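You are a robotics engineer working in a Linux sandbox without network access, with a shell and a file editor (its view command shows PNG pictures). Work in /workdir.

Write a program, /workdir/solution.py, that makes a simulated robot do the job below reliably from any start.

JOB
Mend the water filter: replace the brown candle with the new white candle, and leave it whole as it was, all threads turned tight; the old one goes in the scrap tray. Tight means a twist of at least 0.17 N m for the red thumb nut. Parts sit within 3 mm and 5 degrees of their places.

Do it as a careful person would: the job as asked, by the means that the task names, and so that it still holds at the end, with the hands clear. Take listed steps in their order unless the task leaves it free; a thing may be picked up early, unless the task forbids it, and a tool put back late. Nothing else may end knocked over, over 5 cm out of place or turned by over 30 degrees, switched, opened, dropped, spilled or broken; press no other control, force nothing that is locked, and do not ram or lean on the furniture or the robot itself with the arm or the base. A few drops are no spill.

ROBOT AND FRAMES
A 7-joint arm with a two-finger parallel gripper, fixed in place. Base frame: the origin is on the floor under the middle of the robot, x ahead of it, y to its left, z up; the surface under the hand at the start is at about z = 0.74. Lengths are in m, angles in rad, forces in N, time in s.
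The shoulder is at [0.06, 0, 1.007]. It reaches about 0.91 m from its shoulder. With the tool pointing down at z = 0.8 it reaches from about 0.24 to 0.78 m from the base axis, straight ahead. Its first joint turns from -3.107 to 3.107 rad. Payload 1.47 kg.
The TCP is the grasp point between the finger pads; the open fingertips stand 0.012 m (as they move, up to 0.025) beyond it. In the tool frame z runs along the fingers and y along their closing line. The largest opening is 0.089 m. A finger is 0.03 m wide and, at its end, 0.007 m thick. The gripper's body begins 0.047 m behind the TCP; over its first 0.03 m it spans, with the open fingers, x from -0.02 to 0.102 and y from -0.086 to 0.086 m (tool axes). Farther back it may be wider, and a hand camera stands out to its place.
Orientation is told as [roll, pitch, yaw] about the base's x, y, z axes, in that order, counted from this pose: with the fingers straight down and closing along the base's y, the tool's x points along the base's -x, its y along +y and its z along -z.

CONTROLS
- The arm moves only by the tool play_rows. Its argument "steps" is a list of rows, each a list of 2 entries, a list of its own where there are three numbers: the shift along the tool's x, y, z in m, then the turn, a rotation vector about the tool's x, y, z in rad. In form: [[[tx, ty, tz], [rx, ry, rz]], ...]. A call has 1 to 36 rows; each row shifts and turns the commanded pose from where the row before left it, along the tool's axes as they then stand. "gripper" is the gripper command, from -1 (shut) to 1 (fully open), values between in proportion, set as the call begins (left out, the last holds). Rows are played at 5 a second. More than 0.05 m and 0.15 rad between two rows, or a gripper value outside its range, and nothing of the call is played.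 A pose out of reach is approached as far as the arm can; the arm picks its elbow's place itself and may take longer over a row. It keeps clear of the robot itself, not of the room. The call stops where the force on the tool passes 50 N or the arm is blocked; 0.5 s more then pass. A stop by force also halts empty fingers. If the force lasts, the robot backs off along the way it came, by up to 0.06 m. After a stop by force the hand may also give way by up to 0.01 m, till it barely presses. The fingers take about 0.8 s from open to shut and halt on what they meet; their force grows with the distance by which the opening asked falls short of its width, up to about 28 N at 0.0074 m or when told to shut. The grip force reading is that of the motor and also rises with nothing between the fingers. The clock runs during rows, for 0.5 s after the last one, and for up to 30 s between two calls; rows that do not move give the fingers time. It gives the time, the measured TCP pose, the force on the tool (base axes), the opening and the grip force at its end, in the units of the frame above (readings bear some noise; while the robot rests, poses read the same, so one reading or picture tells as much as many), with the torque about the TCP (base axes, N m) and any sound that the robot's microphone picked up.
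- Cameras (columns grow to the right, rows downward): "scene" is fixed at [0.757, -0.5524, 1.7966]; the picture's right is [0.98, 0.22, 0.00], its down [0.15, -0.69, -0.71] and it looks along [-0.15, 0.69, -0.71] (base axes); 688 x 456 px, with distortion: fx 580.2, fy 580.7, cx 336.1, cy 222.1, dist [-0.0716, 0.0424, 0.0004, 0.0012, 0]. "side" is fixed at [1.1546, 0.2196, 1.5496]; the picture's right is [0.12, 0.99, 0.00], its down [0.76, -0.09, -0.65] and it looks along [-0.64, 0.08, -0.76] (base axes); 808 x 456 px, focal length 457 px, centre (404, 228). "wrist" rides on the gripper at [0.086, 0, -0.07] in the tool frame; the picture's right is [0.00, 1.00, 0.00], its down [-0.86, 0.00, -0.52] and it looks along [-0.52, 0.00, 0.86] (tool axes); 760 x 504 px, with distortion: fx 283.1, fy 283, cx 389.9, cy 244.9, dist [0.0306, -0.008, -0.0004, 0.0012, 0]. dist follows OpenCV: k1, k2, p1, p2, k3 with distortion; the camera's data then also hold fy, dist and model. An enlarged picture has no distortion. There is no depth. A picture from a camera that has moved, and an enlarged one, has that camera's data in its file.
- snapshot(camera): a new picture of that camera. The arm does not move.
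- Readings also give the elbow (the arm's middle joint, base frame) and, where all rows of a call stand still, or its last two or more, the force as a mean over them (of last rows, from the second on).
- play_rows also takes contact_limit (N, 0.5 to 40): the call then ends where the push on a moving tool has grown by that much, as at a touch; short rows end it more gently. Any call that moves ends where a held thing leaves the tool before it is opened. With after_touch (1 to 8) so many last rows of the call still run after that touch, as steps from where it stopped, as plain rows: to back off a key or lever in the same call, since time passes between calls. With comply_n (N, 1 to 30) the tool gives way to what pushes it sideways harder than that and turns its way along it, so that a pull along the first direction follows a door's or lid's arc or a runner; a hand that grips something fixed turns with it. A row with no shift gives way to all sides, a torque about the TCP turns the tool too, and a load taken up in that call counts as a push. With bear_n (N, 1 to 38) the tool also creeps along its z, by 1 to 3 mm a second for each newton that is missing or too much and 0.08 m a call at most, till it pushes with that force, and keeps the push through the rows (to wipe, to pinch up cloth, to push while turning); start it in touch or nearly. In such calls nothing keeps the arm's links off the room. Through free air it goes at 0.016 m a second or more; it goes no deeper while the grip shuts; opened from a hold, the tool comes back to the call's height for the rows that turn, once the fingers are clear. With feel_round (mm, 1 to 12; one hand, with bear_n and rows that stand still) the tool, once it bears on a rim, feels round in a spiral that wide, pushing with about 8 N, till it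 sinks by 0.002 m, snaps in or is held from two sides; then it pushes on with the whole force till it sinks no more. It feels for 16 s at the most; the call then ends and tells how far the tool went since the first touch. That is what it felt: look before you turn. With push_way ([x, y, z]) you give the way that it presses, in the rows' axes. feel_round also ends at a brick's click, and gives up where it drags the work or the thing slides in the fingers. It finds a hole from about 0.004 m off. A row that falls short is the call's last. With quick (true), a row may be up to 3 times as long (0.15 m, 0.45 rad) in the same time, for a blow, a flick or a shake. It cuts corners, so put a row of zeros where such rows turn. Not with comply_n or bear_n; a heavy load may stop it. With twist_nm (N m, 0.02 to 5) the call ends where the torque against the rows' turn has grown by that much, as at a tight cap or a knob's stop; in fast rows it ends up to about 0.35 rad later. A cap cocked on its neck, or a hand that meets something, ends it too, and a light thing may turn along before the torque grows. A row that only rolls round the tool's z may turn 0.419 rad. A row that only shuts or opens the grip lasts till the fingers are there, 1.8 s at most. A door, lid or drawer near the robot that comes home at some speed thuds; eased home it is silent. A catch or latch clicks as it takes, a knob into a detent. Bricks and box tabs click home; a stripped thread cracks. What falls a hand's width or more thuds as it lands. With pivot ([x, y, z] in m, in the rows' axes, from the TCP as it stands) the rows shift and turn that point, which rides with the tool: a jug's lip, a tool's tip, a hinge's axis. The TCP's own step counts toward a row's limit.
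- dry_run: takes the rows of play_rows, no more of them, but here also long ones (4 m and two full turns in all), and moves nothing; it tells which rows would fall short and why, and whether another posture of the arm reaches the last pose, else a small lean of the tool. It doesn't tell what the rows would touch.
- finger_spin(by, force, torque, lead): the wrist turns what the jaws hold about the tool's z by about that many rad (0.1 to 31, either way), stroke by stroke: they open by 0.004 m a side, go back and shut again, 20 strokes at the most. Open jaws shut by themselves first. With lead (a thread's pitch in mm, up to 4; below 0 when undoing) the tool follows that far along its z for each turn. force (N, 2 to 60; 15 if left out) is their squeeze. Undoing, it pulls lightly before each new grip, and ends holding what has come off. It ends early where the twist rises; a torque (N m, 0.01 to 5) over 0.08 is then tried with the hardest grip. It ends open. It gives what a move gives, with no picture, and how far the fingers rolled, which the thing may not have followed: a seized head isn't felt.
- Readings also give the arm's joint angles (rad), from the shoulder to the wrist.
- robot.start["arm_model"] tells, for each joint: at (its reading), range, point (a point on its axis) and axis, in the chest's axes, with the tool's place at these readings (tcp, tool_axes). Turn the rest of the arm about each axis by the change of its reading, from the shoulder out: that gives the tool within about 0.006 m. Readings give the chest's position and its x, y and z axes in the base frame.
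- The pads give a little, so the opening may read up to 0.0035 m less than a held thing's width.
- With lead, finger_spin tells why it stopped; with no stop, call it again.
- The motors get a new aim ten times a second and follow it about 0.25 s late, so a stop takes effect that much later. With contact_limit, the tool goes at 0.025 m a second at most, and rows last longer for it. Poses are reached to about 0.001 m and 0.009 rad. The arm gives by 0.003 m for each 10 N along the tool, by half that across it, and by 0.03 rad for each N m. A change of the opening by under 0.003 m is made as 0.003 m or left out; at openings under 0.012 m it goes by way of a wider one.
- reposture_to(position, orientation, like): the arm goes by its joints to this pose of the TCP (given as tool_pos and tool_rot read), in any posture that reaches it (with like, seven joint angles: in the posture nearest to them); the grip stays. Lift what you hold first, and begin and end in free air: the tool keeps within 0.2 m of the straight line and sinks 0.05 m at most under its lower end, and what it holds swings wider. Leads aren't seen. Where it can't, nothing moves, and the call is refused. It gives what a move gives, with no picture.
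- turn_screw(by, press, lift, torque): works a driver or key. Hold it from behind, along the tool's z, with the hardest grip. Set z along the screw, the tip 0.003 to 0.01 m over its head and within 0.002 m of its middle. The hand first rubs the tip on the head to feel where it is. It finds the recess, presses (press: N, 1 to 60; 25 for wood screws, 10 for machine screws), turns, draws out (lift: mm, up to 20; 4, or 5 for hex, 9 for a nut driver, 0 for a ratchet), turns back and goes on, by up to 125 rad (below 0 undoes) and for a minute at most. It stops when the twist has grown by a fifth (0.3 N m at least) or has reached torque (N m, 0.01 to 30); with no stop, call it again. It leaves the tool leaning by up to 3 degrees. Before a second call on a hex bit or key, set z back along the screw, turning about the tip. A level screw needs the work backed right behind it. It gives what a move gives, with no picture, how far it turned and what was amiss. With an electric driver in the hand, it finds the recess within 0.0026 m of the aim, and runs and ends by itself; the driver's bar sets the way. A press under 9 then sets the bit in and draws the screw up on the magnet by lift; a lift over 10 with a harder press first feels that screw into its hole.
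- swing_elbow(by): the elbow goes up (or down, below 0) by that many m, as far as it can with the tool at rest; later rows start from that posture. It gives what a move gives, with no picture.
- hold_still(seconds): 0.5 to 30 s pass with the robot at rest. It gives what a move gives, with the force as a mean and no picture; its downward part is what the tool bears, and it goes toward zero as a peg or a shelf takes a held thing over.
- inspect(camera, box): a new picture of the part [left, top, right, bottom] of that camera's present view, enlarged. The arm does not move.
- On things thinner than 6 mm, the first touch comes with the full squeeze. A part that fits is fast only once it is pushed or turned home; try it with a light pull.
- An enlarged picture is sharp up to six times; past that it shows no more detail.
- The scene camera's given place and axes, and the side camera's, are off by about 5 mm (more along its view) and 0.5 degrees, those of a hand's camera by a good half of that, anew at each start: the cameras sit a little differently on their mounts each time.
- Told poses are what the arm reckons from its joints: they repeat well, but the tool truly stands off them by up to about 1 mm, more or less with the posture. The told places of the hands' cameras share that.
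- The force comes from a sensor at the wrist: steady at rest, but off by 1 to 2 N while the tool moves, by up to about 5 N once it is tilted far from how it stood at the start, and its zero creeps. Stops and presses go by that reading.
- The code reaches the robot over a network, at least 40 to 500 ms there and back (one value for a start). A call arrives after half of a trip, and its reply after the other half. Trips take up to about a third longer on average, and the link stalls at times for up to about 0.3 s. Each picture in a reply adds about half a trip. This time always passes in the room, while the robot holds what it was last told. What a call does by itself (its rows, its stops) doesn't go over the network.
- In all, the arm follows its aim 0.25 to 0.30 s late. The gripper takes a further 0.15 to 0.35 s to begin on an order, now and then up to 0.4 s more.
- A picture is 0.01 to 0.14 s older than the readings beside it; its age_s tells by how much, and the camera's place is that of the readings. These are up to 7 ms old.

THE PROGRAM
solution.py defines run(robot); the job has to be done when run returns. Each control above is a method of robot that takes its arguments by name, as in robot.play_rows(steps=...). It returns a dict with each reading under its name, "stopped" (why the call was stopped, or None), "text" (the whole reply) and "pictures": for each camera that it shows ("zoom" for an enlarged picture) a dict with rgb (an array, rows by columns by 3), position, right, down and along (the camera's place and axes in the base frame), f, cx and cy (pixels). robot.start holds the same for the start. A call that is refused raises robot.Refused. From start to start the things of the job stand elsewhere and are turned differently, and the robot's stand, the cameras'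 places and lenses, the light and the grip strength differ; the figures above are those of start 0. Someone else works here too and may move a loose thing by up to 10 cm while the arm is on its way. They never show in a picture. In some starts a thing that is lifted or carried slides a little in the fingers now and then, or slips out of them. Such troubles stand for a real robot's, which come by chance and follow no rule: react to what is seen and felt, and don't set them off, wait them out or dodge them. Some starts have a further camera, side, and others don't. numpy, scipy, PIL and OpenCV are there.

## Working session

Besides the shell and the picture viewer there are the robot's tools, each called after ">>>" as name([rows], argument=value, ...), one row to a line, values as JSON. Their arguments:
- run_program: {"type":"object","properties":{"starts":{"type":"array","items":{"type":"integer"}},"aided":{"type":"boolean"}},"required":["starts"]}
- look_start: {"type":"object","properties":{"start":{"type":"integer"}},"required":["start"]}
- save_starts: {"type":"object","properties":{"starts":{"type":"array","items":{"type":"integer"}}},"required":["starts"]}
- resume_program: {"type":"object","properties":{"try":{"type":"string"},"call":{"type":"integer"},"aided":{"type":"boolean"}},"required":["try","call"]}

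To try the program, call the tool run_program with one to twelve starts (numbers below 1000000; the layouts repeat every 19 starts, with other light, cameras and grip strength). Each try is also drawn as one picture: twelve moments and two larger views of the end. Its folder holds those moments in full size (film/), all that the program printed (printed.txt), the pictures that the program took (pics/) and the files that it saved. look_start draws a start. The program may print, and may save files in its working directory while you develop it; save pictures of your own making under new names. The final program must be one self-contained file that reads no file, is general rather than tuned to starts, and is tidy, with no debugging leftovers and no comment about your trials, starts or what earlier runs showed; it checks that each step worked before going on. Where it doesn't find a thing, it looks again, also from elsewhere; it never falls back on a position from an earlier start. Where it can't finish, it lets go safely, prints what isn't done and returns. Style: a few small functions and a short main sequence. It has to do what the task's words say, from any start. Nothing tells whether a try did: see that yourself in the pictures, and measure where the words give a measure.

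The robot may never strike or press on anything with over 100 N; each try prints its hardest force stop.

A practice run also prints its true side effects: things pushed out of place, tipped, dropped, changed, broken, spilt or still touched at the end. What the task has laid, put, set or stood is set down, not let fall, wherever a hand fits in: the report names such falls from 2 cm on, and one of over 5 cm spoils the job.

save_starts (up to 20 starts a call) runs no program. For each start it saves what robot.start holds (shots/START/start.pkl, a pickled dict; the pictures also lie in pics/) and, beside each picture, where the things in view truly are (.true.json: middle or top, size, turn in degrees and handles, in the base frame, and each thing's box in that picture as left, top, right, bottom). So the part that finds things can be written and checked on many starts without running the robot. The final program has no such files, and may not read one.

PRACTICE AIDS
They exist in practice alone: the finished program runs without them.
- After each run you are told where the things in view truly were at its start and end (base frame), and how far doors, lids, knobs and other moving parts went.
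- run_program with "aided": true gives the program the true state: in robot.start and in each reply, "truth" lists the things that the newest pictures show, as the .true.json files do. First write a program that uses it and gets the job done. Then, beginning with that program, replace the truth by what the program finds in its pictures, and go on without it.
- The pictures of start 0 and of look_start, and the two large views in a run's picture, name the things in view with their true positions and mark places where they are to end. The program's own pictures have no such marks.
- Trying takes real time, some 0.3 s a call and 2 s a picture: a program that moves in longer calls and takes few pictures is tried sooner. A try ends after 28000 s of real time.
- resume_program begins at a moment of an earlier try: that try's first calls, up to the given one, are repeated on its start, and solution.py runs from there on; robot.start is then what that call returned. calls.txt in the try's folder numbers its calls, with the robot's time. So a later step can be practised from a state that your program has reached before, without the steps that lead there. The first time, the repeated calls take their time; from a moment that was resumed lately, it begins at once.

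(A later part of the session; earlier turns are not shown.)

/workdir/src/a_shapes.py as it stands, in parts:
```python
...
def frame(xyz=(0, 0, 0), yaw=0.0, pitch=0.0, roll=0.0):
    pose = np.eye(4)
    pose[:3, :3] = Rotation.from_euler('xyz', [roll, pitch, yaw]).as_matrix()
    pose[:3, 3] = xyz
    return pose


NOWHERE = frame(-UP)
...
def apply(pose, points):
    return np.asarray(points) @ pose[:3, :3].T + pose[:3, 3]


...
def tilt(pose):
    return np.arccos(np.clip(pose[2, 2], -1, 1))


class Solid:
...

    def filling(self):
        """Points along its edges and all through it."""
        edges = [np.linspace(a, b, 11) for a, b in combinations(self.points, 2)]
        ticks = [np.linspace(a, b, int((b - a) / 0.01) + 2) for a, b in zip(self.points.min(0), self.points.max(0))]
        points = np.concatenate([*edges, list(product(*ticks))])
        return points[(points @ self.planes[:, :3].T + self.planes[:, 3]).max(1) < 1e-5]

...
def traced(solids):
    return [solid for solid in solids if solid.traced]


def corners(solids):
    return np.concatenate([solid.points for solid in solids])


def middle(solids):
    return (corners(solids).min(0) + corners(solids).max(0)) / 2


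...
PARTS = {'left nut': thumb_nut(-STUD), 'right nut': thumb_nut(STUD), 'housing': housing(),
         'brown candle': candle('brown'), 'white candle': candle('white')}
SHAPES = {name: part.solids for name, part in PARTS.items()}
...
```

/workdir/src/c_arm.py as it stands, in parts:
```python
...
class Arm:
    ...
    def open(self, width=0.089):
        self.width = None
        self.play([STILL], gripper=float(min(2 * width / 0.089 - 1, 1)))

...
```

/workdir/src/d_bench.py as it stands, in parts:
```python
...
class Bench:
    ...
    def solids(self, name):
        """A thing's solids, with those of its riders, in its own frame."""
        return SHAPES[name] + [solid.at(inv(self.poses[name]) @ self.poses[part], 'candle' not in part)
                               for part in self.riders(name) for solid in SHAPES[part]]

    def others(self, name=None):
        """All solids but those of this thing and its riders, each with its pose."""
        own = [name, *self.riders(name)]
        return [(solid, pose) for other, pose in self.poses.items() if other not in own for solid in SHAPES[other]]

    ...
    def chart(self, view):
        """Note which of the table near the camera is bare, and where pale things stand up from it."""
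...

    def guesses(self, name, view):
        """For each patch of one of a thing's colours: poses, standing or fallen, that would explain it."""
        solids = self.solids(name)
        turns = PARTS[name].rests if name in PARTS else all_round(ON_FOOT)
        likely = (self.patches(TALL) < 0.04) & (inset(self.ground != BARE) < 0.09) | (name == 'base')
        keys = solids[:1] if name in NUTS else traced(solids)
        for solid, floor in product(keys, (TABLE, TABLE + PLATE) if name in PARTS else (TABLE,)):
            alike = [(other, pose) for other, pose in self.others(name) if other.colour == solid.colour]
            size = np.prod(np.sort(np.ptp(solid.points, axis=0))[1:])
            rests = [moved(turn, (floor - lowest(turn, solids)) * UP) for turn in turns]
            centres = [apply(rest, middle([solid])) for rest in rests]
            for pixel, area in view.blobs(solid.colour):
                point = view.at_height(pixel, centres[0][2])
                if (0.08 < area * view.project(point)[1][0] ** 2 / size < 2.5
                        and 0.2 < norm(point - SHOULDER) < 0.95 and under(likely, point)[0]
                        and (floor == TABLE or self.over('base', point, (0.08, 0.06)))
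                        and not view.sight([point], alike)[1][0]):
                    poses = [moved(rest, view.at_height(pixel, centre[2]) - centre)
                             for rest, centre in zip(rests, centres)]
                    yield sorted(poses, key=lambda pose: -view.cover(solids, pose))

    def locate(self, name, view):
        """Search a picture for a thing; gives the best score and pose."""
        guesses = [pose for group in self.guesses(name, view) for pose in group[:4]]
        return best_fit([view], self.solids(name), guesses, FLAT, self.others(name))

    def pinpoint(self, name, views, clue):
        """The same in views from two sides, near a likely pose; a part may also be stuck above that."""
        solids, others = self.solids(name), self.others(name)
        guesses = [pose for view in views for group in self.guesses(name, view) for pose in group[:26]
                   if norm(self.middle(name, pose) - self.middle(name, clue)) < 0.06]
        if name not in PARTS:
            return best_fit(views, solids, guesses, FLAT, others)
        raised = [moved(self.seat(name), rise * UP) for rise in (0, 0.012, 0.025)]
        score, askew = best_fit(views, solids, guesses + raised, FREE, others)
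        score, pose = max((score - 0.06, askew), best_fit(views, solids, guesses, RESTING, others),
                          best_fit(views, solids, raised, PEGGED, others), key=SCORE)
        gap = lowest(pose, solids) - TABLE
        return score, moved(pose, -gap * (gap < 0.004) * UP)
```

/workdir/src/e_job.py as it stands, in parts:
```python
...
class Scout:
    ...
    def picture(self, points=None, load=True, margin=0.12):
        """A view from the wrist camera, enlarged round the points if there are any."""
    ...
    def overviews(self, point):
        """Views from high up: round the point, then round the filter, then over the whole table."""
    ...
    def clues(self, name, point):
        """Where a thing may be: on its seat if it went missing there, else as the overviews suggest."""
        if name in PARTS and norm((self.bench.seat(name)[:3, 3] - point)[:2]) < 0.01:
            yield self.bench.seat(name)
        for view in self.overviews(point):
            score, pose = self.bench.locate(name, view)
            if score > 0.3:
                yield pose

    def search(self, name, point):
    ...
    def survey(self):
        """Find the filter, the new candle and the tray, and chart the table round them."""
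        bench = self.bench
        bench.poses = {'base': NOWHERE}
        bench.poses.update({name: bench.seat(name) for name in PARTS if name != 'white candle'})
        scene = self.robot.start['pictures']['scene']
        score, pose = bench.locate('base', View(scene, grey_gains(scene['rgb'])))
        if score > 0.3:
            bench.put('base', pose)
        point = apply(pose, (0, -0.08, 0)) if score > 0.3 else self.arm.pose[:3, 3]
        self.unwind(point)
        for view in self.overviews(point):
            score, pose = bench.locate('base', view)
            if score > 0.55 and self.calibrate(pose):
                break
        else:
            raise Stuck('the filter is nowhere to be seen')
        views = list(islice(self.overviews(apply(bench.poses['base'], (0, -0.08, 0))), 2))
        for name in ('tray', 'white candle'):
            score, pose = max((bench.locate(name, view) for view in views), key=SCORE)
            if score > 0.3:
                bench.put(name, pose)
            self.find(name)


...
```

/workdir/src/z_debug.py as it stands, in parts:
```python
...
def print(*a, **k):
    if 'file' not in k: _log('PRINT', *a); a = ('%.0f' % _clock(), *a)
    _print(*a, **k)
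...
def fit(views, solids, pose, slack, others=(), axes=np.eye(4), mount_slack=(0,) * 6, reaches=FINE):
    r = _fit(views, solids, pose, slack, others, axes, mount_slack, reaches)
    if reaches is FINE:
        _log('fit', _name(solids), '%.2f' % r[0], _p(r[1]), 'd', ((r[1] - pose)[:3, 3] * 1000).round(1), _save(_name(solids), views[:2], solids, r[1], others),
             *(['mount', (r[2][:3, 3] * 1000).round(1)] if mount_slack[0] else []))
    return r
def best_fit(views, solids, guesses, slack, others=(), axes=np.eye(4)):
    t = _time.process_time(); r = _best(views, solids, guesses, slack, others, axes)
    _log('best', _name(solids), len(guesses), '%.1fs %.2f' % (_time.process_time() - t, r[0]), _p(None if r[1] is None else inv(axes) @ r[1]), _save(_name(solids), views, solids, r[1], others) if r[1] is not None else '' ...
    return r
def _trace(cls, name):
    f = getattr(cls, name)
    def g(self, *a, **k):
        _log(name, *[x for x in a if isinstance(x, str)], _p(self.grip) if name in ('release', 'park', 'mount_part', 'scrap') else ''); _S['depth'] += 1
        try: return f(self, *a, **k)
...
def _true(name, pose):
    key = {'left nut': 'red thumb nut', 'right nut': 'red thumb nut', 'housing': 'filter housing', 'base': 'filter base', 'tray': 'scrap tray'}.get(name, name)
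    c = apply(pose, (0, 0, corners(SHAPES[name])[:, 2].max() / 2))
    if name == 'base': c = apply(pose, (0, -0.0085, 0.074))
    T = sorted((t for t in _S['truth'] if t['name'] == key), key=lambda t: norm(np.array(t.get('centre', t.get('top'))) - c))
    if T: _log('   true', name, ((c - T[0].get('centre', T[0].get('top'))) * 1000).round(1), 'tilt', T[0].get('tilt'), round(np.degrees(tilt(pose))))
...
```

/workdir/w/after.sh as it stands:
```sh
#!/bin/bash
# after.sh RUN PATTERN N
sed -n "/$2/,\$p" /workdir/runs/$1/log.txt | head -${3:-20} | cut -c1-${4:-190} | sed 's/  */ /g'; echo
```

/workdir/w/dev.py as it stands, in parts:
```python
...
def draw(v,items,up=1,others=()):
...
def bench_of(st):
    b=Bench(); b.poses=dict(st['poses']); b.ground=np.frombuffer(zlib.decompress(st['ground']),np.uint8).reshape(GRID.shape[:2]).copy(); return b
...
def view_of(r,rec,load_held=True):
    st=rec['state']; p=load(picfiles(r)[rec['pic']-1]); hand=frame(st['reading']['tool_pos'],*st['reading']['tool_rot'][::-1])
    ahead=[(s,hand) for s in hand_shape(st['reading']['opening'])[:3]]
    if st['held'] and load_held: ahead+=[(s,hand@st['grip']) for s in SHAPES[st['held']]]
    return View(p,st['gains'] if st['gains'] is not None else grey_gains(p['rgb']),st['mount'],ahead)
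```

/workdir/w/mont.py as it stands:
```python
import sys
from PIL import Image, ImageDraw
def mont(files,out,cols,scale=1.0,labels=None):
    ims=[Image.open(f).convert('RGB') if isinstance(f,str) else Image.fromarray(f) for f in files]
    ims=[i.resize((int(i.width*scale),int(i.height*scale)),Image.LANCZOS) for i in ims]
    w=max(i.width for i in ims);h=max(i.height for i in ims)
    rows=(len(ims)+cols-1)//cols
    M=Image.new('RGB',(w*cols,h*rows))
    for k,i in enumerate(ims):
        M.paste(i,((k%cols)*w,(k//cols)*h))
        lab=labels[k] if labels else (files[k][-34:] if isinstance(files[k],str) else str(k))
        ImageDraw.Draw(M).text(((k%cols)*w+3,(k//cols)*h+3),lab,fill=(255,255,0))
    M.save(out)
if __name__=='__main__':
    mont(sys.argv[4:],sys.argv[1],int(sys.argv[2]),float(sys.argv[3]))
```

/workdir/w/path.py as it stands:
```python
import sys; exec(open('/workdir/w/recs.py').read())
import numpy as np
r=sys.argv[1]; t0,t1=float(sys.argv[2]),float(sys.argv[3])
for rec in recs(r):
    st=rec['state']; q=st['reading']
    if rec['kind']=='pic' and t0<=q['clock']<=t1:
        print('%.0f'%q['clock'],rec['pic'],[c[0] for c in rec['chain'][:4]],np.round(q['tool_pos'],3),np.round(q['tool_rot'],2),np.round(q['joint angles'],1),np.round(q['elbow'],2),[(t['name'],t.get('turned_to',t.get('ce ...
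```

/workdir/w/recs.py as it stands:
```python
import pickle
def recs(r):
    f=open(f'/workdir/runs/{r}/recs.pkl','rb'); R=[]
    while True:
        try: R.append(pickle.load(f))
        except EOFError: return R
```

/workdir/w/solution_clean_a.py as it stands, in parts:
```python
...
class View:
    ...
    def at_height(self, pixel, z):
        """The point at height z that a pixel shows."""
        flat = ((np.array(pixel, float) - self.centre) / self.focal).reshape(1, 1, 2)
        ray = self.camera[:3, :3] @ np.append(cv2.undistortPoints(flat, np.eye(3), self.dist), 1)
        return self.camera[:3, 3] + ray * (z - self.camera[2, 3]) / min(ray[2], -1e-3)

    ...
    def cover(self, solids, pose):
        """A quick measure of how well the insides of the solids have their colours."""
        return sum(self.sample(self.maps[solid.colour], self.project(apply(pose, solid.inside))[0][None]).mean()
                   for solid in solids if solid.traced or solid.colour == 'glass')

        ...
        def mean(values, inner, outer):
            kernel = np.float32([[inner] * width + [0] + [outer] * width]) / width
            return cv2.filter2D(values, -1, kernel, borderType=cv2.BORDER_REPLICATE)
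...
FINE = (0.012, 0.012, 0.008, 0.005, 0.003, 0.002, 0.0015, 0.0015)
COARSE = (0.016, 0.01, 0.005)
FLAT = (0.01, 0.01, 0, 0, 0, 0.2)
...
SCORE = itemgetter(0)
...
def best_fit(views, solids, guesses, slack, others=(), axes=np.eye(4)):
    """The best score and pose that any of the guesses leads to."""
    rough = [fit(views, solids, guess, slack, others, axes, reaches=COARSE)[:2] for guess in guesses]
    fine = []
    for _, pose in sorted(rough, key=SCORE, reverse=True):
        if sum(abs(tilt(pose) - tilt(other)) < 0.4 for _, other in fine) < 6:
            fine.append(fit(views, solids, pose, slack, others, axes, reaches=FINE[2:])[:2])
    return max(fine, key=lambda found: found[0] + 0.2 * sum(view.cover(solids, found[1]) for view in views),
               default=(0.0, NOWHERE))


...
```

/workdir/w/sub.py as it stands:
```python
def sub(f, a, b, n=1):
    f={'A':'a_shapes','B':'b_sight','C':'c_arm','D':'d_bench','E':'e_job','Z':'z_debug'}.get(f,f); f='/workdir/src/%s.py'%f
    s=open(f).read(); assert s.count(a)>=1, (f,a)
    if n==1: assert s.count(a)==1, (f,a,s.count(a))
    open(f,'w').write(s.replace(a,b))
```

```bash
cd /workdir; w/after.sh 023_start21 'INJECT lift white' 12; w/after.sh 023_start23 'INJECT lift white' 30; w/after.sh 023_start24 'INJECT lift white' 22;  w/after.sh 023_start22 'INJECT carry white' 40 | grep -v "true\|best\|fit"; python3 w/path.py 023_start22 300 800 nut | cut -c1-20,140-300 | sed 's/red thumb nut/n/g' | awk 'NR%2==0'
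```

```text
 519.0 INJECT lift white candle [0.4754, 0.3841, 0.8689] [('white candle', [0.476, 0.384, 0.78], 0), ('brown candle', [0.728, 0.224, 0.784], 0)]
 519.0 PRINT The white candle: injected slip. Trying again.
 519.0 back_off 
 524.2 search white candle 
 526.9 best blue+white 44 0.6s 0.74 (0.6447 0.3128 0.7583 y-2.20 t1.57) d041
 538.2 best blue+white 153 4.2s 0.43 (0.6030 0.3091 0.7614 y2.57 t1.23) d042
 538.2 best blue+white 150 3.4s 0.65 (0.5929 0.3105 0.7583 y2.21 t1.57) d043
 538.2 best blue+white 3 0.2s 0.13 (0.6182 0.3307 0.7842 y-0.78 t0.00) d044
 538.2 true white candle [148.9 -49.5 -21.7] tilt 0 90
 538.2 pick white candle 
 538.2 PRINT Stopped: the arm does not reach where the white candle is or has to go
 538.2 give_up 

 481.2 INJECT lift white candle [0.3746, 0.4667, 0.8912] [('white candle', [0.375, 0.466, 0.78], 0), ('brown candle', [0.667, 0.253, 0.784], 0)]
 481.2 PRINT The white candle: injected slip. Trying again.
 481.2 back_off 
 486.1 search white candle 
 491.6 best blue+white 44 0.6s 0.74 (0.4915 0.2773 0.7583 y-2.33 t1.57) d037
 503.0 best blue+white 178 4.9s 0.69 (0.4873 0.2673 0.7530 y-2.62 t1.58) d038
 503.0 best blue+white 175 4.0s 0.73 (0.4512 0.2715 0.7579 y2.53 t1.57) d039
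 503.0 best blue+white 3 0.2s 0.14 (0.4688 0.2980 0.7846 y-0.73 t0.00) d040
 503.0 true white candle [ 99.1 -161.6 -21.7] tilt 0 90
 503.0 pick white candle 
 503.0 choose 3 0.0s cost 1.845 [0.484 0.318 0.771] [-2.18 -0.5 0. ]
 503.0 shove white candle 
 503.0 choose 24 0.0s cost 0.746 [0.519 0.35 0.768] [-2.36 0. 0. ]
 524.1 . 17 6 [0.5192, 0.3502, 0.7916] j7 -0.003 F [-0.3, -1.0, 1.2] T 0.0 o 0.0039 0.0 stopped in row 16: the force on the tool changed b
 524.1 PRINT The white candle: the hand met something on its way down. Trying again
 524.1 back_off 
 533.2 fit blue+white 0.44 (0.4464 0.2754 0.7583 y2.40 t1.57) d [-4.8 3.9 0. ] d041
 533.2 search white candle 
 542.4 best blue+white 77 2.5s 0.74 (0.4667 0.2652 0.7589 y3.03 t1.63) d042
 542.4 best blue+white 74 1.9s 0.44 (0.4540 0.2742 0.7662 y2.61 t1.57) d043
 542.4 best blue+white 3 0.2s 0.10 (0.4707 0.2985 0.7900 y-0.73 t0.00) d044
 542.4 true white candle [ 95.9 -161.1 -20.1] tilt 0 94
 542.4 pick white candle 
 542.4 choose 3 0.0s cost 1.958 [0.472 0.315 0.773] [-4.82 0. 0. ]
 542.4 shove white candle 
 542.4 choose 24 0.0s cost 0.840 [0.515 0.349 0.768] [-2.36 0. 0. ]
 558.0 . 17 6 [0.5144, 0.348, 0.7911] j7 0.002 F [-0.3, -0.6, 1.1] T 0.0 o 0.0039 0.2 stopped in row 16: the force on the tool changed b
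 558.0 PRINT The white candle: the hand met something on its way down. Trying again
 558.0 back_off 
 566.0 fit blue+white 0.59 (0.4697 0.2665 0.7624 y3.13 t1.63) d [3. 1.2 0. ] d045

 485.1 INJECT lift white candle [0.3827, 0.4666, 0.9201] [('white candle', [0.383, 0.466, 0.78], 0), ('brown candle', [0.627, 0.198, 0.771], 109)]
 485.1 PRINT The white candle: injected slip. Trying again.
 485.1 back_off 
 489.6 search white candle 
 493.4 best blue+white 48 0.7s 0.71 (0.5627 0.3083 0.7583 y-1.99 t1.57) d038
 505.3 best blue+white 128 3.8s 0.44 (0.5011 0.3167 0.7364 y-0.42 t0.66) d039
 505.3 best blue+white 125 2.9s 0.71 (0.5192 0.2912 0.7590 y2.67 t1.57) d040
 505.3 best blue+white 3 0.2s 0.05 (0.5347 0.3216 0.7853 y-0.65 t0.00) d041
 505.3 true white candle [ 154.3 -139.2 -21.7] tilt 0 90
 505.3 pick white candle 
 505.3 choose 3 0.0s cost 1.842 [0.545 0.342 0.771] [-2.04 -0.5 0. ]
 505.3 shove white candle 
 505.3 choose 24 0.0s cost 0.801 [0.583 0.372 0.768] [-2.36 0. 0. ]
 524.1 . 17 6 [0.5833, 0.3712, 0.7914] j7 -0.312 F [0.1, -0.2, 0.9] T 0.01 o 0.004 0.0 stopped in row 16: the force on the tool changed b
 524.1 PRINT The white candle: the hand met something on its way down. Trying again
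 524.1 back_off 
 533.6 fit blue+white 0.44 (0.5149 0.2939 0.7583 y2.50 t1.57) d [-4.3 2.7 0. ] d042
 533.6 search white candle 
 542.9 best blue+white 65 2.4s 0.61 (0.5016 0.3217 0.7588 y1.54 t1.52) d043
 542.9 best blue+white 62 1.6s 0.25 (0.5434 0.3398 0.8043 y0.19 t1.57) d044
 542.9 best blue+white 3 0.2s 0.06 (0.5339 0.3224 0.7759 y-0.65 t0.00) d045
 552.2 best blue+white 12 0.2s 0.40 (0.5433 0.3306 0.7883 y-2.50 t1.57) d046

 580.1 INJECT carry white candle [0.4222, 0.308, 0.9824] [('white candle', [0.421, 0.336, 0.758], 90), ('brown candle', [0.743, 0.028, 0.762], 90)]
 580.1 PRINT The white candle: injected slip. Trying again.
 580.1 back_off 
 583.9 search white candle 
 602.3 pick white candle 
 602.3 choose 3 0.0s cost 0.121 [0.429 0.349 0.772] [-2.19 -0.3 0. ]
 635.3 park (0.0480 0.0000 -0.0286 y-1.57 t1.28)
 635.3 choose 468 0.2s cost 0.135 [ 0.642 -0.088 0.799] [-2.19 1.08 0. ]
 641.6 choose 180 0.1s cost 0.136 [ 0.647 -0.089 0.799] [-2.19 1.08 0. ]
 655.9 . 7 3 [0.6474, -0.0888, 0.8002] j7 -2.423 F [-0.3, -0.8, -0.7] T 0.06 o 0.0356 27.6 stopped in row 6: the force on the tool changed by
 655.9 release (0.0481 -0.0007 -0.0280 y-1.57 t1.28)
 666.0 pick white candle 
 666.0 choose 72 0.0s cost 0.000 [ 0.648 -0.086 0.816] [-0.81 0. 0. ]
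 687.0 mount_part (-0.0002 -0.0000 -0.0753 y-2.92 t0.00)
 701.6 . 17 5 [0.5796, 0.1691, 0.8463] j7 -1.895 F [-0.1, -2.9, 0.4] T -0.02 o 0.0351 27.8 stopped in row 17: the force on the tool changed b
 701.6 release (0.0008 -0.0004 -0.0757 y-2.93 t0.01)
 707.0 CALL 364
 707.0 put_on housing 

313 20 ['check_grip'('n', [0.435, 0.148, 0.747]), ('n', [0.612, 0.012, 0.915])]
335 22 ['close_up',  [('n', [0.435, 0.148, 0.747]), ('n', [0.611, 0.012, 0.747])]
340 24 ['close_up', 1.27] [('n', [0.435, 0.148, 0.747]), ('n', [0.611, 0.012, 0.747])]
374 27 ['close_up', 'n', [0.435, 0.148, 0.747]), ('n', [0.611, 0.012, 0.747])]
404 29 ['park', 'g',humb nut', [0.435, 0.148, 0.747]), ('n', [0.611, 0.012, 0.747])]
426 31 ['close_up', ('n', [0.435, 0.148, 0.747]), ('n', [0.611, 0.012, 0.747])]
428 33 ['close_up', ('n', [0.435, 0.148, 0.747]), ('n', [0.611, 0.012, 0.747])]
462 36 ['overviews',[('n', [0.435, 0.148, 0.747]), ('n', [0.481, -0.184, 0.012])]
475 38 ['close_up', 'n', [0.435, 0.148, 0.747]), ('n', [0.481, -0.184, 0.012])]
523 40 ['close_up', ] [('n', [0.435, 0.148, 0.747]), ('n', [0.481, -0.184, 0.012]), ('peanut bag', [0.911, 0.417, 0.902])]
544 42 ['close_up', ('n', [0.435, 0.148, 0.747]), ('n', [0.481, -0.184, 0.012]), ('peanut bag', [0.911, 0.417, 0.902])]
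558 44 ['close_up', 1.27] [('n', [0.435, 0.148, 0.747]), ('n', [0.481, -0.184, 0.012])]
598 47 ['close_up', d thumb nut', [0.435, 0.148, 0.747]), ('n', [0.481, -0.184, 0.012])]
618 49 ['close_up', 1.22] [('n', [0.435, 0.148, 0.747]), ('n', [0.481, -0.184, 0.012])]
642 51 ['check_grip'] [('n', [0.435, 0.148, 0.747]), ('n', [0.481, -0.184, 0.012])]
671 53 ['close_up', 0.04  1.24] [('n', [0.435, 0.148, 0.747]), ('n', [0.481, -0.184, 0.012])]
690 55 ['check_grip'] [('n', [0.435, 0.148, 0.747]), ('n', [0.481, -0.184, 0.012]), ('peanut bag', [0.911, 0.417, 0.902])]
707 57 ['close_up', ] [('n', [0.435, 0.148, 0.747]), ('n', [0.481, -0.184, 0.012])]
716 59 ['close_up',  ] [('n', [0.435, 0.148, 0.747]), ('n', [0.481, -0.184, 0.012])]
750 62 ['close_up', d thumb nut', [0.435, 0.148, 0.747]), ('n', [0.481, -0.184, 0.012])]
766 64 ['close_up', 1.3 ] [('n', [0.435, 0.148, 0.747]), ('n', [0.481, -0.184, 0.012])]
787 66 ['check_grip'] [('n', [0.435, 0.148, 0.747]), ('n', [0.481, -0.184, 0.012])]
```

```bash
cd /workdir; python3 - <<'E'
from PIL import Image
import glob
a=Image.open(glob.glob('runs/023_start23/d037*')[0]); b=Image.open(glob.glob('runs/023_start23/d039*')[0]); b=b.resize((760,b.height*760//b.width))
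m=Image.new('RGB',(760,a.height+b.height)); m.paste(a,(0,0)); m.paste(b,(0,a.height)); m.save('w/m.png')
E
```

```text
(no output)
```

View /workdir/w/m.png

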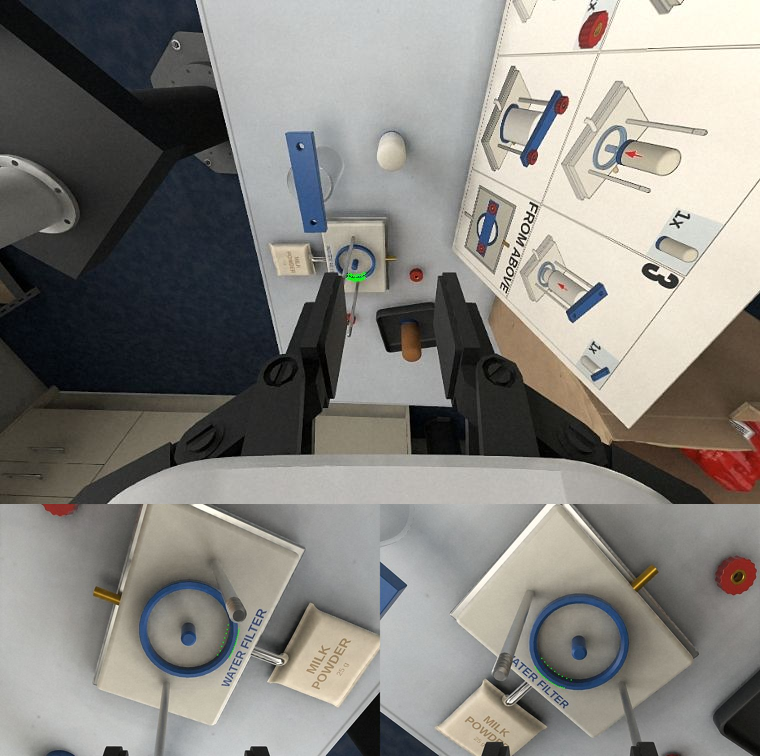

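```bash
cd /workdir; python3 - <<'E'
exec(open('w/sub.py').read())
sub('A','''    def filling(self):''','''    def contains(self, points):
        return (points @ self.planes[:, :3].T + self.planes[:, 3]).max(1) < 1e-5

    def filling(self):''')
sub('A','''        return points[(points @ self.planes[:, :3].T + self.planes[:, 3]).max(1) < 1e-5]''','''        return points[self.contains(points)]''')
sub('B','''def best_fit(''','''def buried(solids, pose, others):
    """Whether a thing at this pose would lie well inside another."""
    points = apply(pose, np.concatenate([solid.inside for solid in traced(solids)]))
    return any(other.contains(apply(inv(place), points)).mean() > 0.15
               for other, place in others if not other.hollow and other.colour != 'steel')


def best_fit(''')
sub('B','''    return max(fine, key=lambda found: found[0] + 0.2 * sum(view.cover(solids, found[1]) for view in views),
               default=(0.0, NOWHERE))''','''    return max((found for found in fine if not buried(solids, found[1], others)), default=(0.0, NOWHERE),
               key=lambda found: found[0] + 0.2 * sum(view.cover(solids, found[1]) for view in views))''')
sub('B','''        if sum(abs(tilt(pose) - tilt(other)) < 0.4 for _, other in fine) < 6:''','''        if sum(abs(tilt(pose) - tilt(other)) < 0.4 for _, other in fine) < 6 and not buried(solids, pose, others):''')
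E
cat > w/t20.py <<'E'
exec(open('/workdir/w/dev.py').read())
import os
from multiprocessing import Pool
KEY={'left nut': 'red thumb nut', 'right nut': 'red thumb nut', 'housing': 'filter housing', 'base': 'filter base', 'tray': 'scrap tray'}
def err(name,pose,truth):
    c = apply(pose, (0, 0, corners(SHAPES[name])[:, 2].max() / 2))
    T=sorted((t for t in truth if t['name']==KEY.get(name,name) and 'centre' in t),key=lambda t:norm(np.array(t['centre'])-c))
    return (norm(np.array(T[0]['centre'])-c)*1000,T[0].get('tilt'),T[0]['centre']) if T else (-1,None,None)
def one(r):
    out=[]; R=[x for x in recs(r) if x['kind']=='pic']; pend=[]
    for x in R:
        ch=[c[0] for c in x['chain']]; name=next((c[1] for c in x['chain'] if c[1]),None)
        if ch[:2]==['overviews','clues'] and name in PARTS:
            b=bench_of(x['state']); v=view_of(r,x); b.chart(v); s,p=b.locate(name,v); e=err(name,p,x['truth'])
            out.append(('loc',r,x['pic'],name,round(s,2),round(e[0]),round(np.degrees(tilt(p))),e[1],e[2]))
    return out
if __name__=='__main__':
    runs=sorted(os.path.basename(d) for p in sys.argv[1:] for d in glob.glob('/workdir/runs/%s*'%p) if os.path.exists(d+'/recs.pkl'))
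    with Pool(os.cpu_count()) as P: res=sum(P.map(one,runs),[])
    good=[o for o in res if o[4]>0.3 and 0<=o[5]<30]
    print(len(res),'good',len(good),'lowest',sorted(o[4] for o in good)[:12])
    for o in res:
        if o not in good and (o[4]>0.3 or o[8] and o[8][2]>0.5): print(*o)
E
nproc; OMP_NUM_THREADS=1 python3 w/t20.py 020 022 023
```

```text
2
144 good 89 lowest [np.float64(0.31), np.float64(0.32), np.float64(0.38), np.float64(0.41), np.float64(0.44), np.float64(0.45), np.float64(0.45), np.float64(0.46), np.float64(0.47), np.float64(0.68), np.float64(0.69), np.float64(0.69)]
loc 022_start3 47 housing 0.42 66 71 71 [0.414, 0.248, 0.783]
loc 022_start5 56 housing 0.0 1775 0 90 [0.321, 0.318, 0.768]
loc 022_start5 66 housing 0.0 1775 0 90 [0.321, 0.318, 0.768]
loc 022_start5 67 housing 0.26 390 90 90 [0.321, 0.318, 0.768]
loc 022_start5 76 housing 0.5 33 90 90 [0.321, 0.318, 0.768]
loc 022_start5 85 housing 0.0 1775 0 90 [0.321, 0.318, 0.768]
loc 022_start5 98 housing 0.43 31 90 90 [0.321, 0.318, 0.768]
loc 023_start20 98 right nut 0.59 243 90 0 [0.537, 0.221, 0.886]
loc 023_start20 103 right nut 0.51 511 90 0 [0.537, 0.221, 0.886]
loc 023_start20 110 right nut 0.24 330 90 0 [0.537, 0.221, 0.886]
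loc 023_start20 111 right nut 0.7 550 90 0 [0.537, 0.221, 0.886]
loc 023_start22 61 housing 0.53 34 71 0 [0.441, 0.244, 0.791]
loc 023_start22 82 right nut 0.43 410 90 0 [0.548, 0.2, 0.886]
loc 023_start22 85 right nut 0.42 438 90 0 [0.548, 0.2, 0.886]
loc 023_start22 88 right nut 0.25 350 90 0 [0.548, 0.2, 0.886]
loc 023_start22 89 right nut 0.3 416 90 0 [0.548, 0.2, 0.886]
loc 023_start22 90 right nut 0.21 430 90 0 [0.548, 0.2, 0.886]
loc 023_start23 41 white candle 0.67 174 90 0 [0.375, 0.466, 0.78]
loc 023_start24 48 white candle 0.52 192 90 0 [0.383, 0.466, 0.78]
loc 023_start24 59 white candle 0.4 172 90 0 [0.383, 0.466, 0.78]
loc 023_start24 65 white candle 0.39 172 90 0 [0.383, 0.466, 0.78]
loc 023_start24 74 white candle 0.38 172 90 0 [0.383, 0.466, 0.78]
loc 023_start25 58 housing 0.2 57 90 0 [0.604, -0.292, 0.791]
loc 023_start25 59 housing 0.46 50 90 0 [0.604, -0.292, 0.791]
loc 023_start26 60 housing 0.46 43 90 0 [0.58, 0.317, 0.791]
loc 023_start26 65 housing 0.46 35 90 0 [0.604, 0.373, 0.791]
loc 023_start27 26 housing 0.35 959 71 81 [0.261, -0.1, 0.035]
loc 023_start27 29 housing 0.58 1015 71 81 [0.261, -0.1, 0.035]
loc 023_start27 32 housing 0.46 845 71 82 [0.261, -0.1, 0.035]
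loc 023_start27 35 housing 0.38 820 71 82 [0.262, -0.1, 0.035]
loc 023_start27 41 housing 0.52 1297 90 82 [0.262, -0.099, 0.035]
loc 023_start27 44 housing 0.45 814 71 82 [0.262, -0.099, 0.035]
loc 023_start27 50 housing 0.45 962 90 82 [0.263, -0.099, 0.035]
```

```bash
cd /workdir; w/after.sh 023_start26 'INJECT lift housing .0.579' 48 150; cat > w/t21.py <<'E'
exec(open('/workdir/w/dev.py').read())
ims=[]
for r,n in [a.split(':') for a in sys.argv[1:]]:
    x=[x for x in recs(r) if x['kind']=='pic' and x['pic']==int(n)][0]; name=next(c[1] for c in x['chain'] if c[1])
    b=bench_of(x['state']); v=view_of(r,x); b.chart(v); s,p=b.locate(name,v)
    im=draw(v,[(q,p) for q in SHAPES[name]]); ims.append(im[:380,130:630])
    for g in b.guesses(name,v): print(r,n,[(q[:3,3].round(3).tolist(),round(tilt(q),1),round(v.cover(SHAPES[name],q),2)) for q in g[:2]], 'first standing', next((k,round(v.cover(SHAPES[name],q),2)) for k,q in enumerate(g) if tilt(q)<0.1))
ims+=[np.zeros_like(ims[0])]*(len(ims)%2)
Image.fromarray(np.vstack([np.hstack(ims[k:k+2]) for k in range(0,len(ims),2)])).save('w/m.png')
E
python3 w/t21.py 023_start23:41 023_start26:60 023_start25:58 022_start5:56 | sed 's/np.float[0-9]*//g'
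```

```text
 727.8 INJECT lift housing [0.5796, 0.3166, 0.9277] [('filter housing', [0.58, 0.317, 0.791], 0)]
 727.8 PRINT The housing: injected slip. Trying again.
 727.8 back_off 
 732.6 search housing 
 737.1 best blue+glass 4 0.1s 0.46 (0.5086 0.2676 0.7677 y2.11 t1.57) d055
 748.5 best blue+glass 28 0.7s 0.93 (0.5802 0.3174 0.7396 y2.11 t0.01) d056
 748.5 best blue+glass 25 0.5s 0.93 (0.5796 0.3165 0.7396 y2.11 t0.00) d057
 748.5 best blue+glass 3 0.0s 0.00 (0.4391 0.2762 0.7950 y-1.04 t0.00) d058
 748.5 true housing [-0.4 -0.5 0.5] tilt 0 0
 748.5 pick housing 
 748.5 choose 6 0.0s cost 0.006 [0.58 0.317 0.829] [-4.18 0. 0. ]
 759.5 fit blue+glass 0.00 (0.5796 0.3165 0.7400 y2.11 t0.00) d [0. 0. 0.] d059
 759.5 PRINT The housing: it is no longer where it was. Trying again.
 759.5 back_off 
 769.9 fit blue+glass 0.00 (0.5796 0.3165 0.7400 y2.11 t0.00) d [0. 0. 0.] d060
 769.9 search housing 
 772.0 best blue+glass 4 0.1s 0.46 (0.5370 0.3343 0.7677 y2.13 t1.57) d061
 785.6 best blue+glass 44 0.9s 0.91 (0.6013 0.3725 0.7398 y-1.03 t0.02) d062
 785.6 best blue+glass 41 0.8s 0.91 (0.6034 0.3734 0.7397 y2.11 t0.00) d063
 785.6 best blue+glass 3 0.0s 0.00 (0.4391 0.2762 0.7700 y-1.04 t0.00) d064
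 785.6 true housing [-0.6 0.4 0.5] tilt 0 0
 785.6 pick housing 
 785.6 choose 6 0.0s cost 0.000 [0.603 0.373 0.829] [-1.03 0. 0. ]
 794.2 . 6 6 [0.6044, 0.3732, 0.934] j7 -1.361 F [-0.2, 0.2, -0.6] T -0.01 o 0.0759 0.1 stopped in row 2: the force on the tool changed by
 794.2 PRINT The housing: the hand met something on its way down. Trying again.
 794.2 back_off 
 799.8 fit blue+glass 0.86 (0.6038 0.3727 0.7400 y2.11 t0.00) d [ 0.4 -0.7 0. ] d065
 799.8 true housing [-0.2 -0.3 0.5] tilt 0 0
 799.8 pick housing 
 799.8 choose 6 0.0s cost 0.006 [0.604 0.373 0.829] [-4.18 0. 0. ]
 812.2 fit blue+glass 0.81 (0.6028 0.3732 0.7400 y2.11 t0.00) d [-1. 0.4 0. ] d066
 812.2 true housing [-1.2 0.2 0.5] tilt 0 0
 828.4 mount_part (-0.0004 -0.0000 -0.0887 y0.01 t0.01)
 836.0 fit blue+brass+8 0.88 (0.4391 0.2764 0.7400 y-1.04 t0.00) d [0. 0.1 0. ] d067
 836.0 true base [-1.2 0.1 -0. ] tilt 0 0
 836.0 best blue+glass 9 0.1s 0.85 (-0.0002 0.0000 -0.0890 y0.01 t0.01) d068
 836.0 true housing [-0.4 -0.2 -0.2] tilt 1 1
 846.4 . 19 5 [0.4394, 0.2767, 0.8828] j7 -1.421 F [1.3, -2.1, -2.1] T -0.01 o 0.0561 27.6 stopped in row 8: the force on the tool changed by
 861.5 TEXT the tool went since the first touch: [0.0013, -0.0028, -0.0072]
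 861.5 . 30 8 4 [0.4404, 0.2743, 0.8588] j7 -1.417 F [-0.1, -0.3, -0.1] T -0.01 o 0.0561 27.2 stopped in row 30: it sank and bears again, or is 
 861.5 release (-0.0002 0.0000 -0.0890 y0.01 t0.01)
 866.9 fit blue+brass+10 0.85 (0.4394 0.2746 0.7400 y-1.03 t0.00) d [ 0.3 -1.8 0. ] d069
 866.9 true base [-0.9 -0.7 -0. ] tilt 0 0
 866.9 fit blue+glass 0.82 (0.4396 0.2745 0.7701 y-1.03 t0.00) d [ 0.2 -0.2 0.1] d070
 866.9 true housing [-0.4 0.5 0.6] tilt 0 0
 866.9 CALL 462
 866.9 put_on left nut 
 869.9 fit red+brass 0.00 (0.2958 0.3777 0.7403 y-1.16 t0.00) d [0. 0. 0.] d071

023_start23 41 [([0.489, 0.295, 0.758], (1.6), (1.0)), ([0.49, 0.296, 0.758], (1.6), (0.99))] first standing (6, (0.83))
023_start23 41 [([0.454, 0.279, 0.758], (1.6), (1.23)), ([0.453, 0.272, 0.758], (1.6), (1.21))] first standing (22, (0.33))
023_start23 41 [([0.472, 0.287, 0.758], (1.6), (1.48)), ([0.472, 0.286, 0.758], (1.6), (1.44))] first standing (14, (1.11))
023_start23 41 [([0.477, 0.313, 0.788], (1.6), (1.06)), ([0.476, 0.312, 0.788], (1.6), (1.06))] first standing (6, (0.79))
023_start23 41 [([0.437, 0.292, 0.788], (1.6), (1.28)), ([0.438, 0.292, 0.788], (1.6), (1.27))] first standing (21, (0.33))
023_start23 41 [([0.468, 0.303, 0.788], (1.6), (1.4)), ([0.467, 0.307, 0.788], (1.6), (1.37))] first standing (16, (0.99))
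023_start23 41 [([0.375, 0.466, 0.74], (0.0), (1.0)), ([0.348, 0.493, 0.758], (1.6), (0.63))] first standing (0, (1.0))
023_start23 41 [([0.043, -0.016, 0.758], (1.6), (0.7)), ([0.05, -0.025, 0.758], (1.6), (0.68))] first standing (14, (0.56))
023_start23 41 [([0.586, 0.39, 0.758], (1.6), (0.3)), ([0.576, 0.395, 0.758], (1.6), (0.3))] first standing (4, (0.26))
023_start23 41 [([0.552, 0.232, 0.758], (1.6), (0.43)), ([0.541, 0.228, 0.758], (1.6), (0.42))] first standing (11, (0.31))
023_start23 41 [([0.767, 0.228, 0.758], (1.6), (0.34)), ([0.717, 0.163, 0.758], (1.6), (0.33))] first standing (24, (0.0))
023_start26 60 [([0.5, 0.261, 0.768], (1.6), (1.56)), ([0.5, 0.261, 0.768], (1.6), (1.55))] first standing (40, (1.11))
023_start25 58 [([0.7, -0.328, 0.768], (1.6), (1.63)), ([0.7, -0.328, 0.768], (1.6), (1.63))] first standing (30, (1.14))
```

View /workdir/w/m.png

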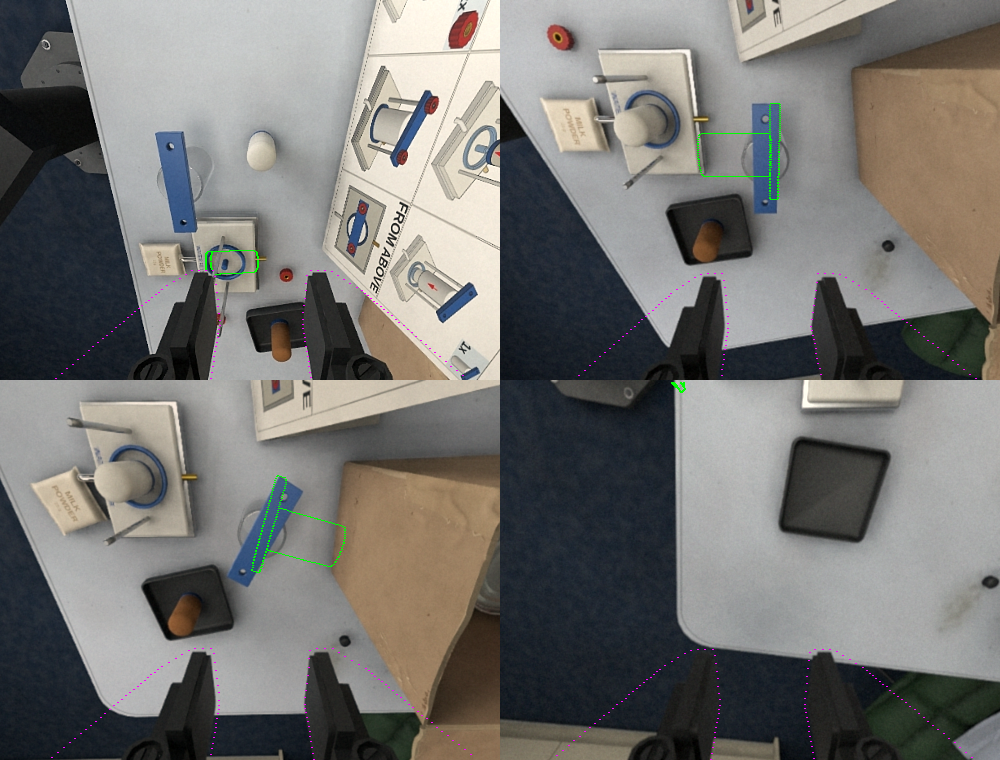

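```bash
cd /workdir; python3 - <<'E'
exec(open('w/sub.py').read())
sub('B','''def best_fit(views, solids, guesses, slack, others=(), axes=np.eye(4)):
    """The best score and pose that any of the guesses leads to."""
    rough = [fit(views, solids, guess, slack, others, axes, reaches=COARSE)[:2] for guess in guesses]
    fine = []
    for _, pose in sorted(rough, key=SCORE, reverse=True):
        if sum(abs(tilt(pose) - tilt(other)) < 0.4 for _, other in fine) < 6 and not buried(solids, pose, others):
            fine.append(fit(views, solids, pose, slack, others, axes, reaches=FINE[2:])[:2])
''','''def pick_of(scored, count):
    """Of (score, pose) pairs, the best few poses of each tilt."""
    poses = []
    for _, pose in sorted(scored, key=SCORE, reverse=True):
        if sum(abs(tilt(pose) - tilt(other)) < 0.25 for other in poses) < count:
            poses.append(pose)
    return poses


def best_fit(views, solids, guesses, slack, others=(), axes=np.eye(4)):
    """The best score and pose that any of the guesses leads to."""
    rough = [fit(views, solids, guess, slack, others, axes, reaches=COARSE)[:2] for guess in guesses]
    rough = [(score, pose) for score, pose in rough if not buried(solids, pose, others)]
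    fine = [fit(views, solids, pose, slack, others, axes, reaches=FINE[2:])[:2] for pose in pick_of(rough, 5)]
''')
sub('D','''    def guesses(self, name, view):
        """For each patch of one of a thing's colours: poses, standing or fallen, that would explain it."""''','''    def guesses(self, name, view, count):
        """For each patch of one of a thing's colours: a few poses, standing and fallen, that explain it."""''')
sub('D','''                    yield sorted(poses, key=lambda pose: -view.cover(solids, pose))''','''                    yield pick_of([(view.cover(solids, pose), pose) for pose in poses], count)''')
sub('D','''    def locate(self, name, view):
        """Search a picture for a thing; gives the best score and pose."""
        guesses = [pose for group in self.guesses(name, view) for pose in group[:4]]
        return best_fit([view], self.solids(name), guesses, FLAT, self.others(name))
''','''    def sightings(self, name, view):
        """The scores and poses of all that looks like a thing in a picture."""
        return [best_fit([view], self.solids(name), group, FLAT, self.others(name))
                for group in self.guesses(name, view, 4)]

    def locate(self, name, *views):
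        return max((found for view in views for found in self.sightings(name, view)), key=SCORE, default=(0, NOWHERE))
''')
sub('D','''        """The same in views from two sides, near a likely pose; a part may also be stuck above that."""''','''        """A thing's score and pose in views from two sides of a likely pose; a part may also be propped up."""''')
sub('D','''self.guesses(name, view) for pose in group[:26]''','''self.guesses(name, view, 16) for pose in group''')
sub('E','''            score, pose = max((bench.locate(name, view) for view in views), key=SCORE)''','''            score, pose = bench.locate(name, *views)''')
sub('E','''        for view in self.overviews(point):
            score, pose = self.bench.locate(name, view)
            if score > 0.3:
                yield pose
''','''        visited = []
        for view in self.overviews(point):
            found = [(score - 0.7 * norm((pose[:3, 3] - point)[:2]), pose)
                     for score, pose in self.bench.sightings(name, view) if score > 0.3]
            for _, pose in sorted(found, key=SCORE, reverse=True):
                if sum(norm(self.bench.middle(name, pose) - place) < 0.05 for place in visited) < 2:
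                    visited.append(self.bench.middle(name, pose))
                    yield pose
''')
E
cat > w/t20.py <<'E'
exec(open('/workdir/w/dev.py').read())
import os
from multiprocessing import Pool
KEY={'left nut': 'red thumb nut', 'right nut': 'red thumb nut', 'housing': 'filter housing', 'base': 'filter base', 'tray': 'scrap tray'}
def err(name,pose,truth):
    c = apply(pose, (0, 0, corners(SHAPES[name])[:, 2].max() / 2))
    T=sorted((t for t in truth if t['name']==KEY.get(name,name) and 'centre' in t),key=lambda t:norm(np.array(t['centre'])-c))
    return (norm(np.array(T[0]['centre'])-c)*1000,T[0].get('tilt'),T[0]['centre']) if T else (-1,None,None)
def one(r):
    out=[]; R=[x for x in recs(r) if x['kind']=='pic']; pend=[]; first=None
    for x in R:
        ch=[c[0] for c in x['chain']]; name=next((c[1] for c in x['chain'] if c[1]),None)
        if name not in PARTS: continue
        if ch[:2]==['overviews','clues'] and 'L' in sys.argv[1] and prev!='overviews':
            b=bench_of(x['state']); v=view_of(r,x); b.chart(v); t=time.process_time(); pt=np.array(x['state']['reading']['tool_pos'])
            S=sorted([(s-0.7*norm((p[:3,3]-pt)[:2]),s,p) for s,p in b.sightings(name,v) if s>0.3],key=lambda q:-q[0])
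            out.append(('loc',r,x['pic'],name,round(time.process_time()-t,1),[(round(float(s),2),round(err(name,p,x['truth'])[0]),round(np.degrees(tilt(p)))) for _,s,p in S[:4]],err(name,NOWHERE,x['truth'])[1:]))
        if ch[:2]==['close_up','search'] and 'P' in sys.argv[1]:
            pend.append(x)
            if len(pend)==2:
                b=bench_of(x['state']); vs=[view_of(r,y) for y in pend]; pend=[]; t=time.process_time()
                near=vs[1].at_height(vs[1].size/2,0.77); clue=frame(near-middle(SHAPES[name]))
                s,p=b.pinpoint(name,vs,clue); e=err(name,p,x['truth'])
                out.append(('pin',r,x['pic'],name,round(time.process_time()-t,1),round(float(s),2),round(e[0],1),round(np.degrees(tilt(p))),e[1],round(norm(near[:2]-e[2][:2]),2) if e[2] else None))
        prev=ch[0]
    return out
if __name__=='__main__':
    runs=sorted(os.path.basename(d) for p in sys.argv[2:] for d in glob.glob('/workdir/runs/%s*'%p) if os.path.exists(d+'/recs.pkl'))
    with Pool(os.cpu_count()) as P: res=sum(P.map(one,runs,1),[])
    L=[o for o in res if o[0]=='loc']; good=[o for o in L if o[5] and 0<=o[5][0][1]<30]
    print('loc',len(L),'good',len(good),'lowest',sorted(o[5][0][0] for o in good)[:8],'max t',max([o[4] for o in L]+[0]))
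    for o in L:
        if o not in good and (o[5] or o[6][1] and o[6][1][2]>0.5): print(*o)
    L=[o for o in res if o[0]=='pin']; good=[o for o in L if o[5]>0.56 and 0<=o[6]<4 and abs(o[7]-o[8])<8]
    print('pin',len(L),'good',len(good),'lowest',sorted(o[5] for o in good)[:12],'max t',max([o[4] for o in L]+[0]))
    for o in L:
        if o not in good and (o[5]>0.4 or o[9] is not None and o[9]<0.06): print(*o)
E
time OMP_NUM_THREADS=1 python3 w/t20.py LP 022 023
```

```text
loc 92 good 67 lowest [0.32, 0.38, 0.44, 0.45, 0.49, 0.5, 0.5, 0.69] max t 3.1
loc 022_start3 47 housing 0.7 [(0.42, 66, 71), (0.31, 137, 71)] (71, [0.414, 0.248, 0.783])
loc 022_start5 56 housing 0.0 [] (90, [0.321, 0.318, 0.768])
loc 022_start5 66 housing 0.0 [] (90, [0.321, 0.318, 0.768])
loc 022_start5 85 housing 0.0 [] (90, [0.321, 0.318, 0.768])
loc 023_start20 98 right nut 1.0 [(0.68, 246, 90)] (180, [0.48, -0.064, 0.007])
loc 023_start22 85 right nut 0.3 [(0.42, 438, 90)] (90, [0.481, -0.184, 0.012])
loc 023_start24 48 white candle 0.9 [(0.52, 192, 90)] (0, [0.383, 0.466, 0.78])
loc 023_start24 59 white candle 1.3 [(0.4, 172, 90)] (0, [0.383, 0.466, 0.78])
loc 023_start24 65 white candle 0.7 [(0.39, 172, 90)] (0, [0.383, 0.466, 0.78])
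loc 023_start24 74 white candle 0.6 [(0.48, 199, 0)] (0, [0.383, 0.466, 0.78])
loc 023_start27 26 housing 0.9 [(0.35, 959, 71), (0.32, 1004, 71)] (81, [0.261, -0.1, 0.035])
loc 023_start27 29 housing 0.5 [(0.58, 1015, 71), (0.45, 958, 71)] (81, [0.261, -0.1, 0.035])
loc 023_start27 32 housing 0.6 [(0.46, 845, 71)] (82, [0.261, -0.1, 0.035])
loc 023_start27 35 housing 0.7 [(0.38, 820, 71), (0.31, 1092, 90)] (82, [0.262, -0.1, 0.035])
loc 023_start27 38 housing 0.2 [(0.3, 812, 71)] (82, [0.262, -0.099, 0.035])
loc 023_start27 41 housing 0.8 [(0.47, 976, 90), (0.52, 1297, 90)] (82, [0.262, -0.099, 0.035])
loc 023_start27 44 housing 0.9 [(0.45, 814, 71)] (82, [0.262, -0.099, 0.035])
pin 110 good 65 lowest [0.6, 0.6, 0.62, 0.64, 0.69, 0.7, 0.71, 0.71, 0.72, 0.72, 0.73, 0.73] max t 15.0
pin 022_start5 46 housing 3.4 0.56 27.3 89 90 0.05
pin 022_start5 49 housing 2.4 0.53 27.2 88 90 0.07
pin 022_start5 52 housing 3.4 0.53 27.2 88 90 0.05
pin 022_start5 59 housing 3.4 0.38 61.4 73 90 0.05
pin 022_start5 62 housing 3.0 0.57 27.5 89 90 0.07
pin 022_start5 65 housing 3.4 0.53 27.6 89 90 0.05
pin 022_start5 70 housing 3.4 0.56 27.4 89 90 0.05
pin 022_start5 75 housing 3.4 0.53 27.2 88 90 0.05
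pin 022_start5 78 housing 3.4 0.56 27.9 90 90 0.06
pin 022_start5 81 housing 3.5 0.55 27.1 88 90 0.05
pin 022_start5 84 housing 2.4 0.54 27.4 89 90 0.08
pin 022_start5 88 housing 3.5 0.56 27.4 89 90 0.05
pin 022_start5 97 housing 3.5 0.55 27.2 89 90 0.05
pin 022_start5 100 housing 3.6 0.56 27.4 89 90 0.06
pin 023_start22 38 brown candle 6.5 0.4 5.4 90 90 0.01
pin 023_start24 38 brown candle 6.1 0.9 4.1 109 109 0.01
pin 023_start27 28 housing 3.9 0.52 964.5 70 81 0.64
real	6m9.862s
user	10m27.674s
sys	0m2.081s
```

```bash
cd /workdir; cat > w/t22.py <<'E'
exec(open('/workdir/w/dev.py').read())
ims=[]
for r,n in [a.split(':') for a in sys.argv[1:]]:
    X=[x for x in recs(r) if x['kind']=='pic' and x['pic'] in (int(n)-1,int(n))]; x=X[1]; name=next(c[1] for c in x['chain'] if c[1])
    b=bench_of(x['state']); vs=[view_of(r,y) for y in X]
    near=vs[1].at_height(vs[1].size/2,0.77); s,p=b.pinpoint(name,vs,frame(near-middle(SHAPES[name])))
    print(r,n,s,p[:3,3].round(3),[t for t in x['truth'] if name.split()[-1] in t['name']])
    ims.append(np.hstack([cv2.resize(draw(v,[(q,p) for q in SHAPES[name]]),(500,332),interpolation=cv2.INTER_AREA) for v in vs]))
Image.fromarray(np.vstack(ims)).save('w/m.png')
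E
python3 w/t22.py 022_start5:52 023_start22:38 023_start27:28 | cut -c1-400
```

```text
022_start5 52 0.5269565217391305 [0.351 0.357 0.794] [{'name': 'filter housing', 'centre': [0.321, 0.318, 0.768], 'size': [0.12, 0.056, 0.103], 'yaw': -35.0, 'tilt': 90, 'foot_top_z': [0.703, 0.832]}]
023_start22 38 0.40476190476190477 [0.594 0.002 0.758] [{'name': 'white candle', 'centre': [0.469, 0.345, 0.78], 'size': [0.036, 0.036, 0.08], 'yaw': -18.0, 'tilt': 0, 'foot_top_z': [0.74, 0.82]}, {'name': 'brown candle', 'centre': [0.627, 0.033, 0.758], 'size': [0.036, 0.036, 0.08], 'yaw': -46.0, 'tilt': 90, 'foot_top_z': [0.739, 0.777]}]
023_start27 28 0.5189473684210526 [0.561 0.358 0.777] [{'name': 'filter housing', 'centre': [0.261, -0.1, 0.035], 'size': [0.12, 0.056, 0.103], 'yaw': 172.0, 'tilt': 81, 'foot_top_z': [-0.026, 0.096]}]
```

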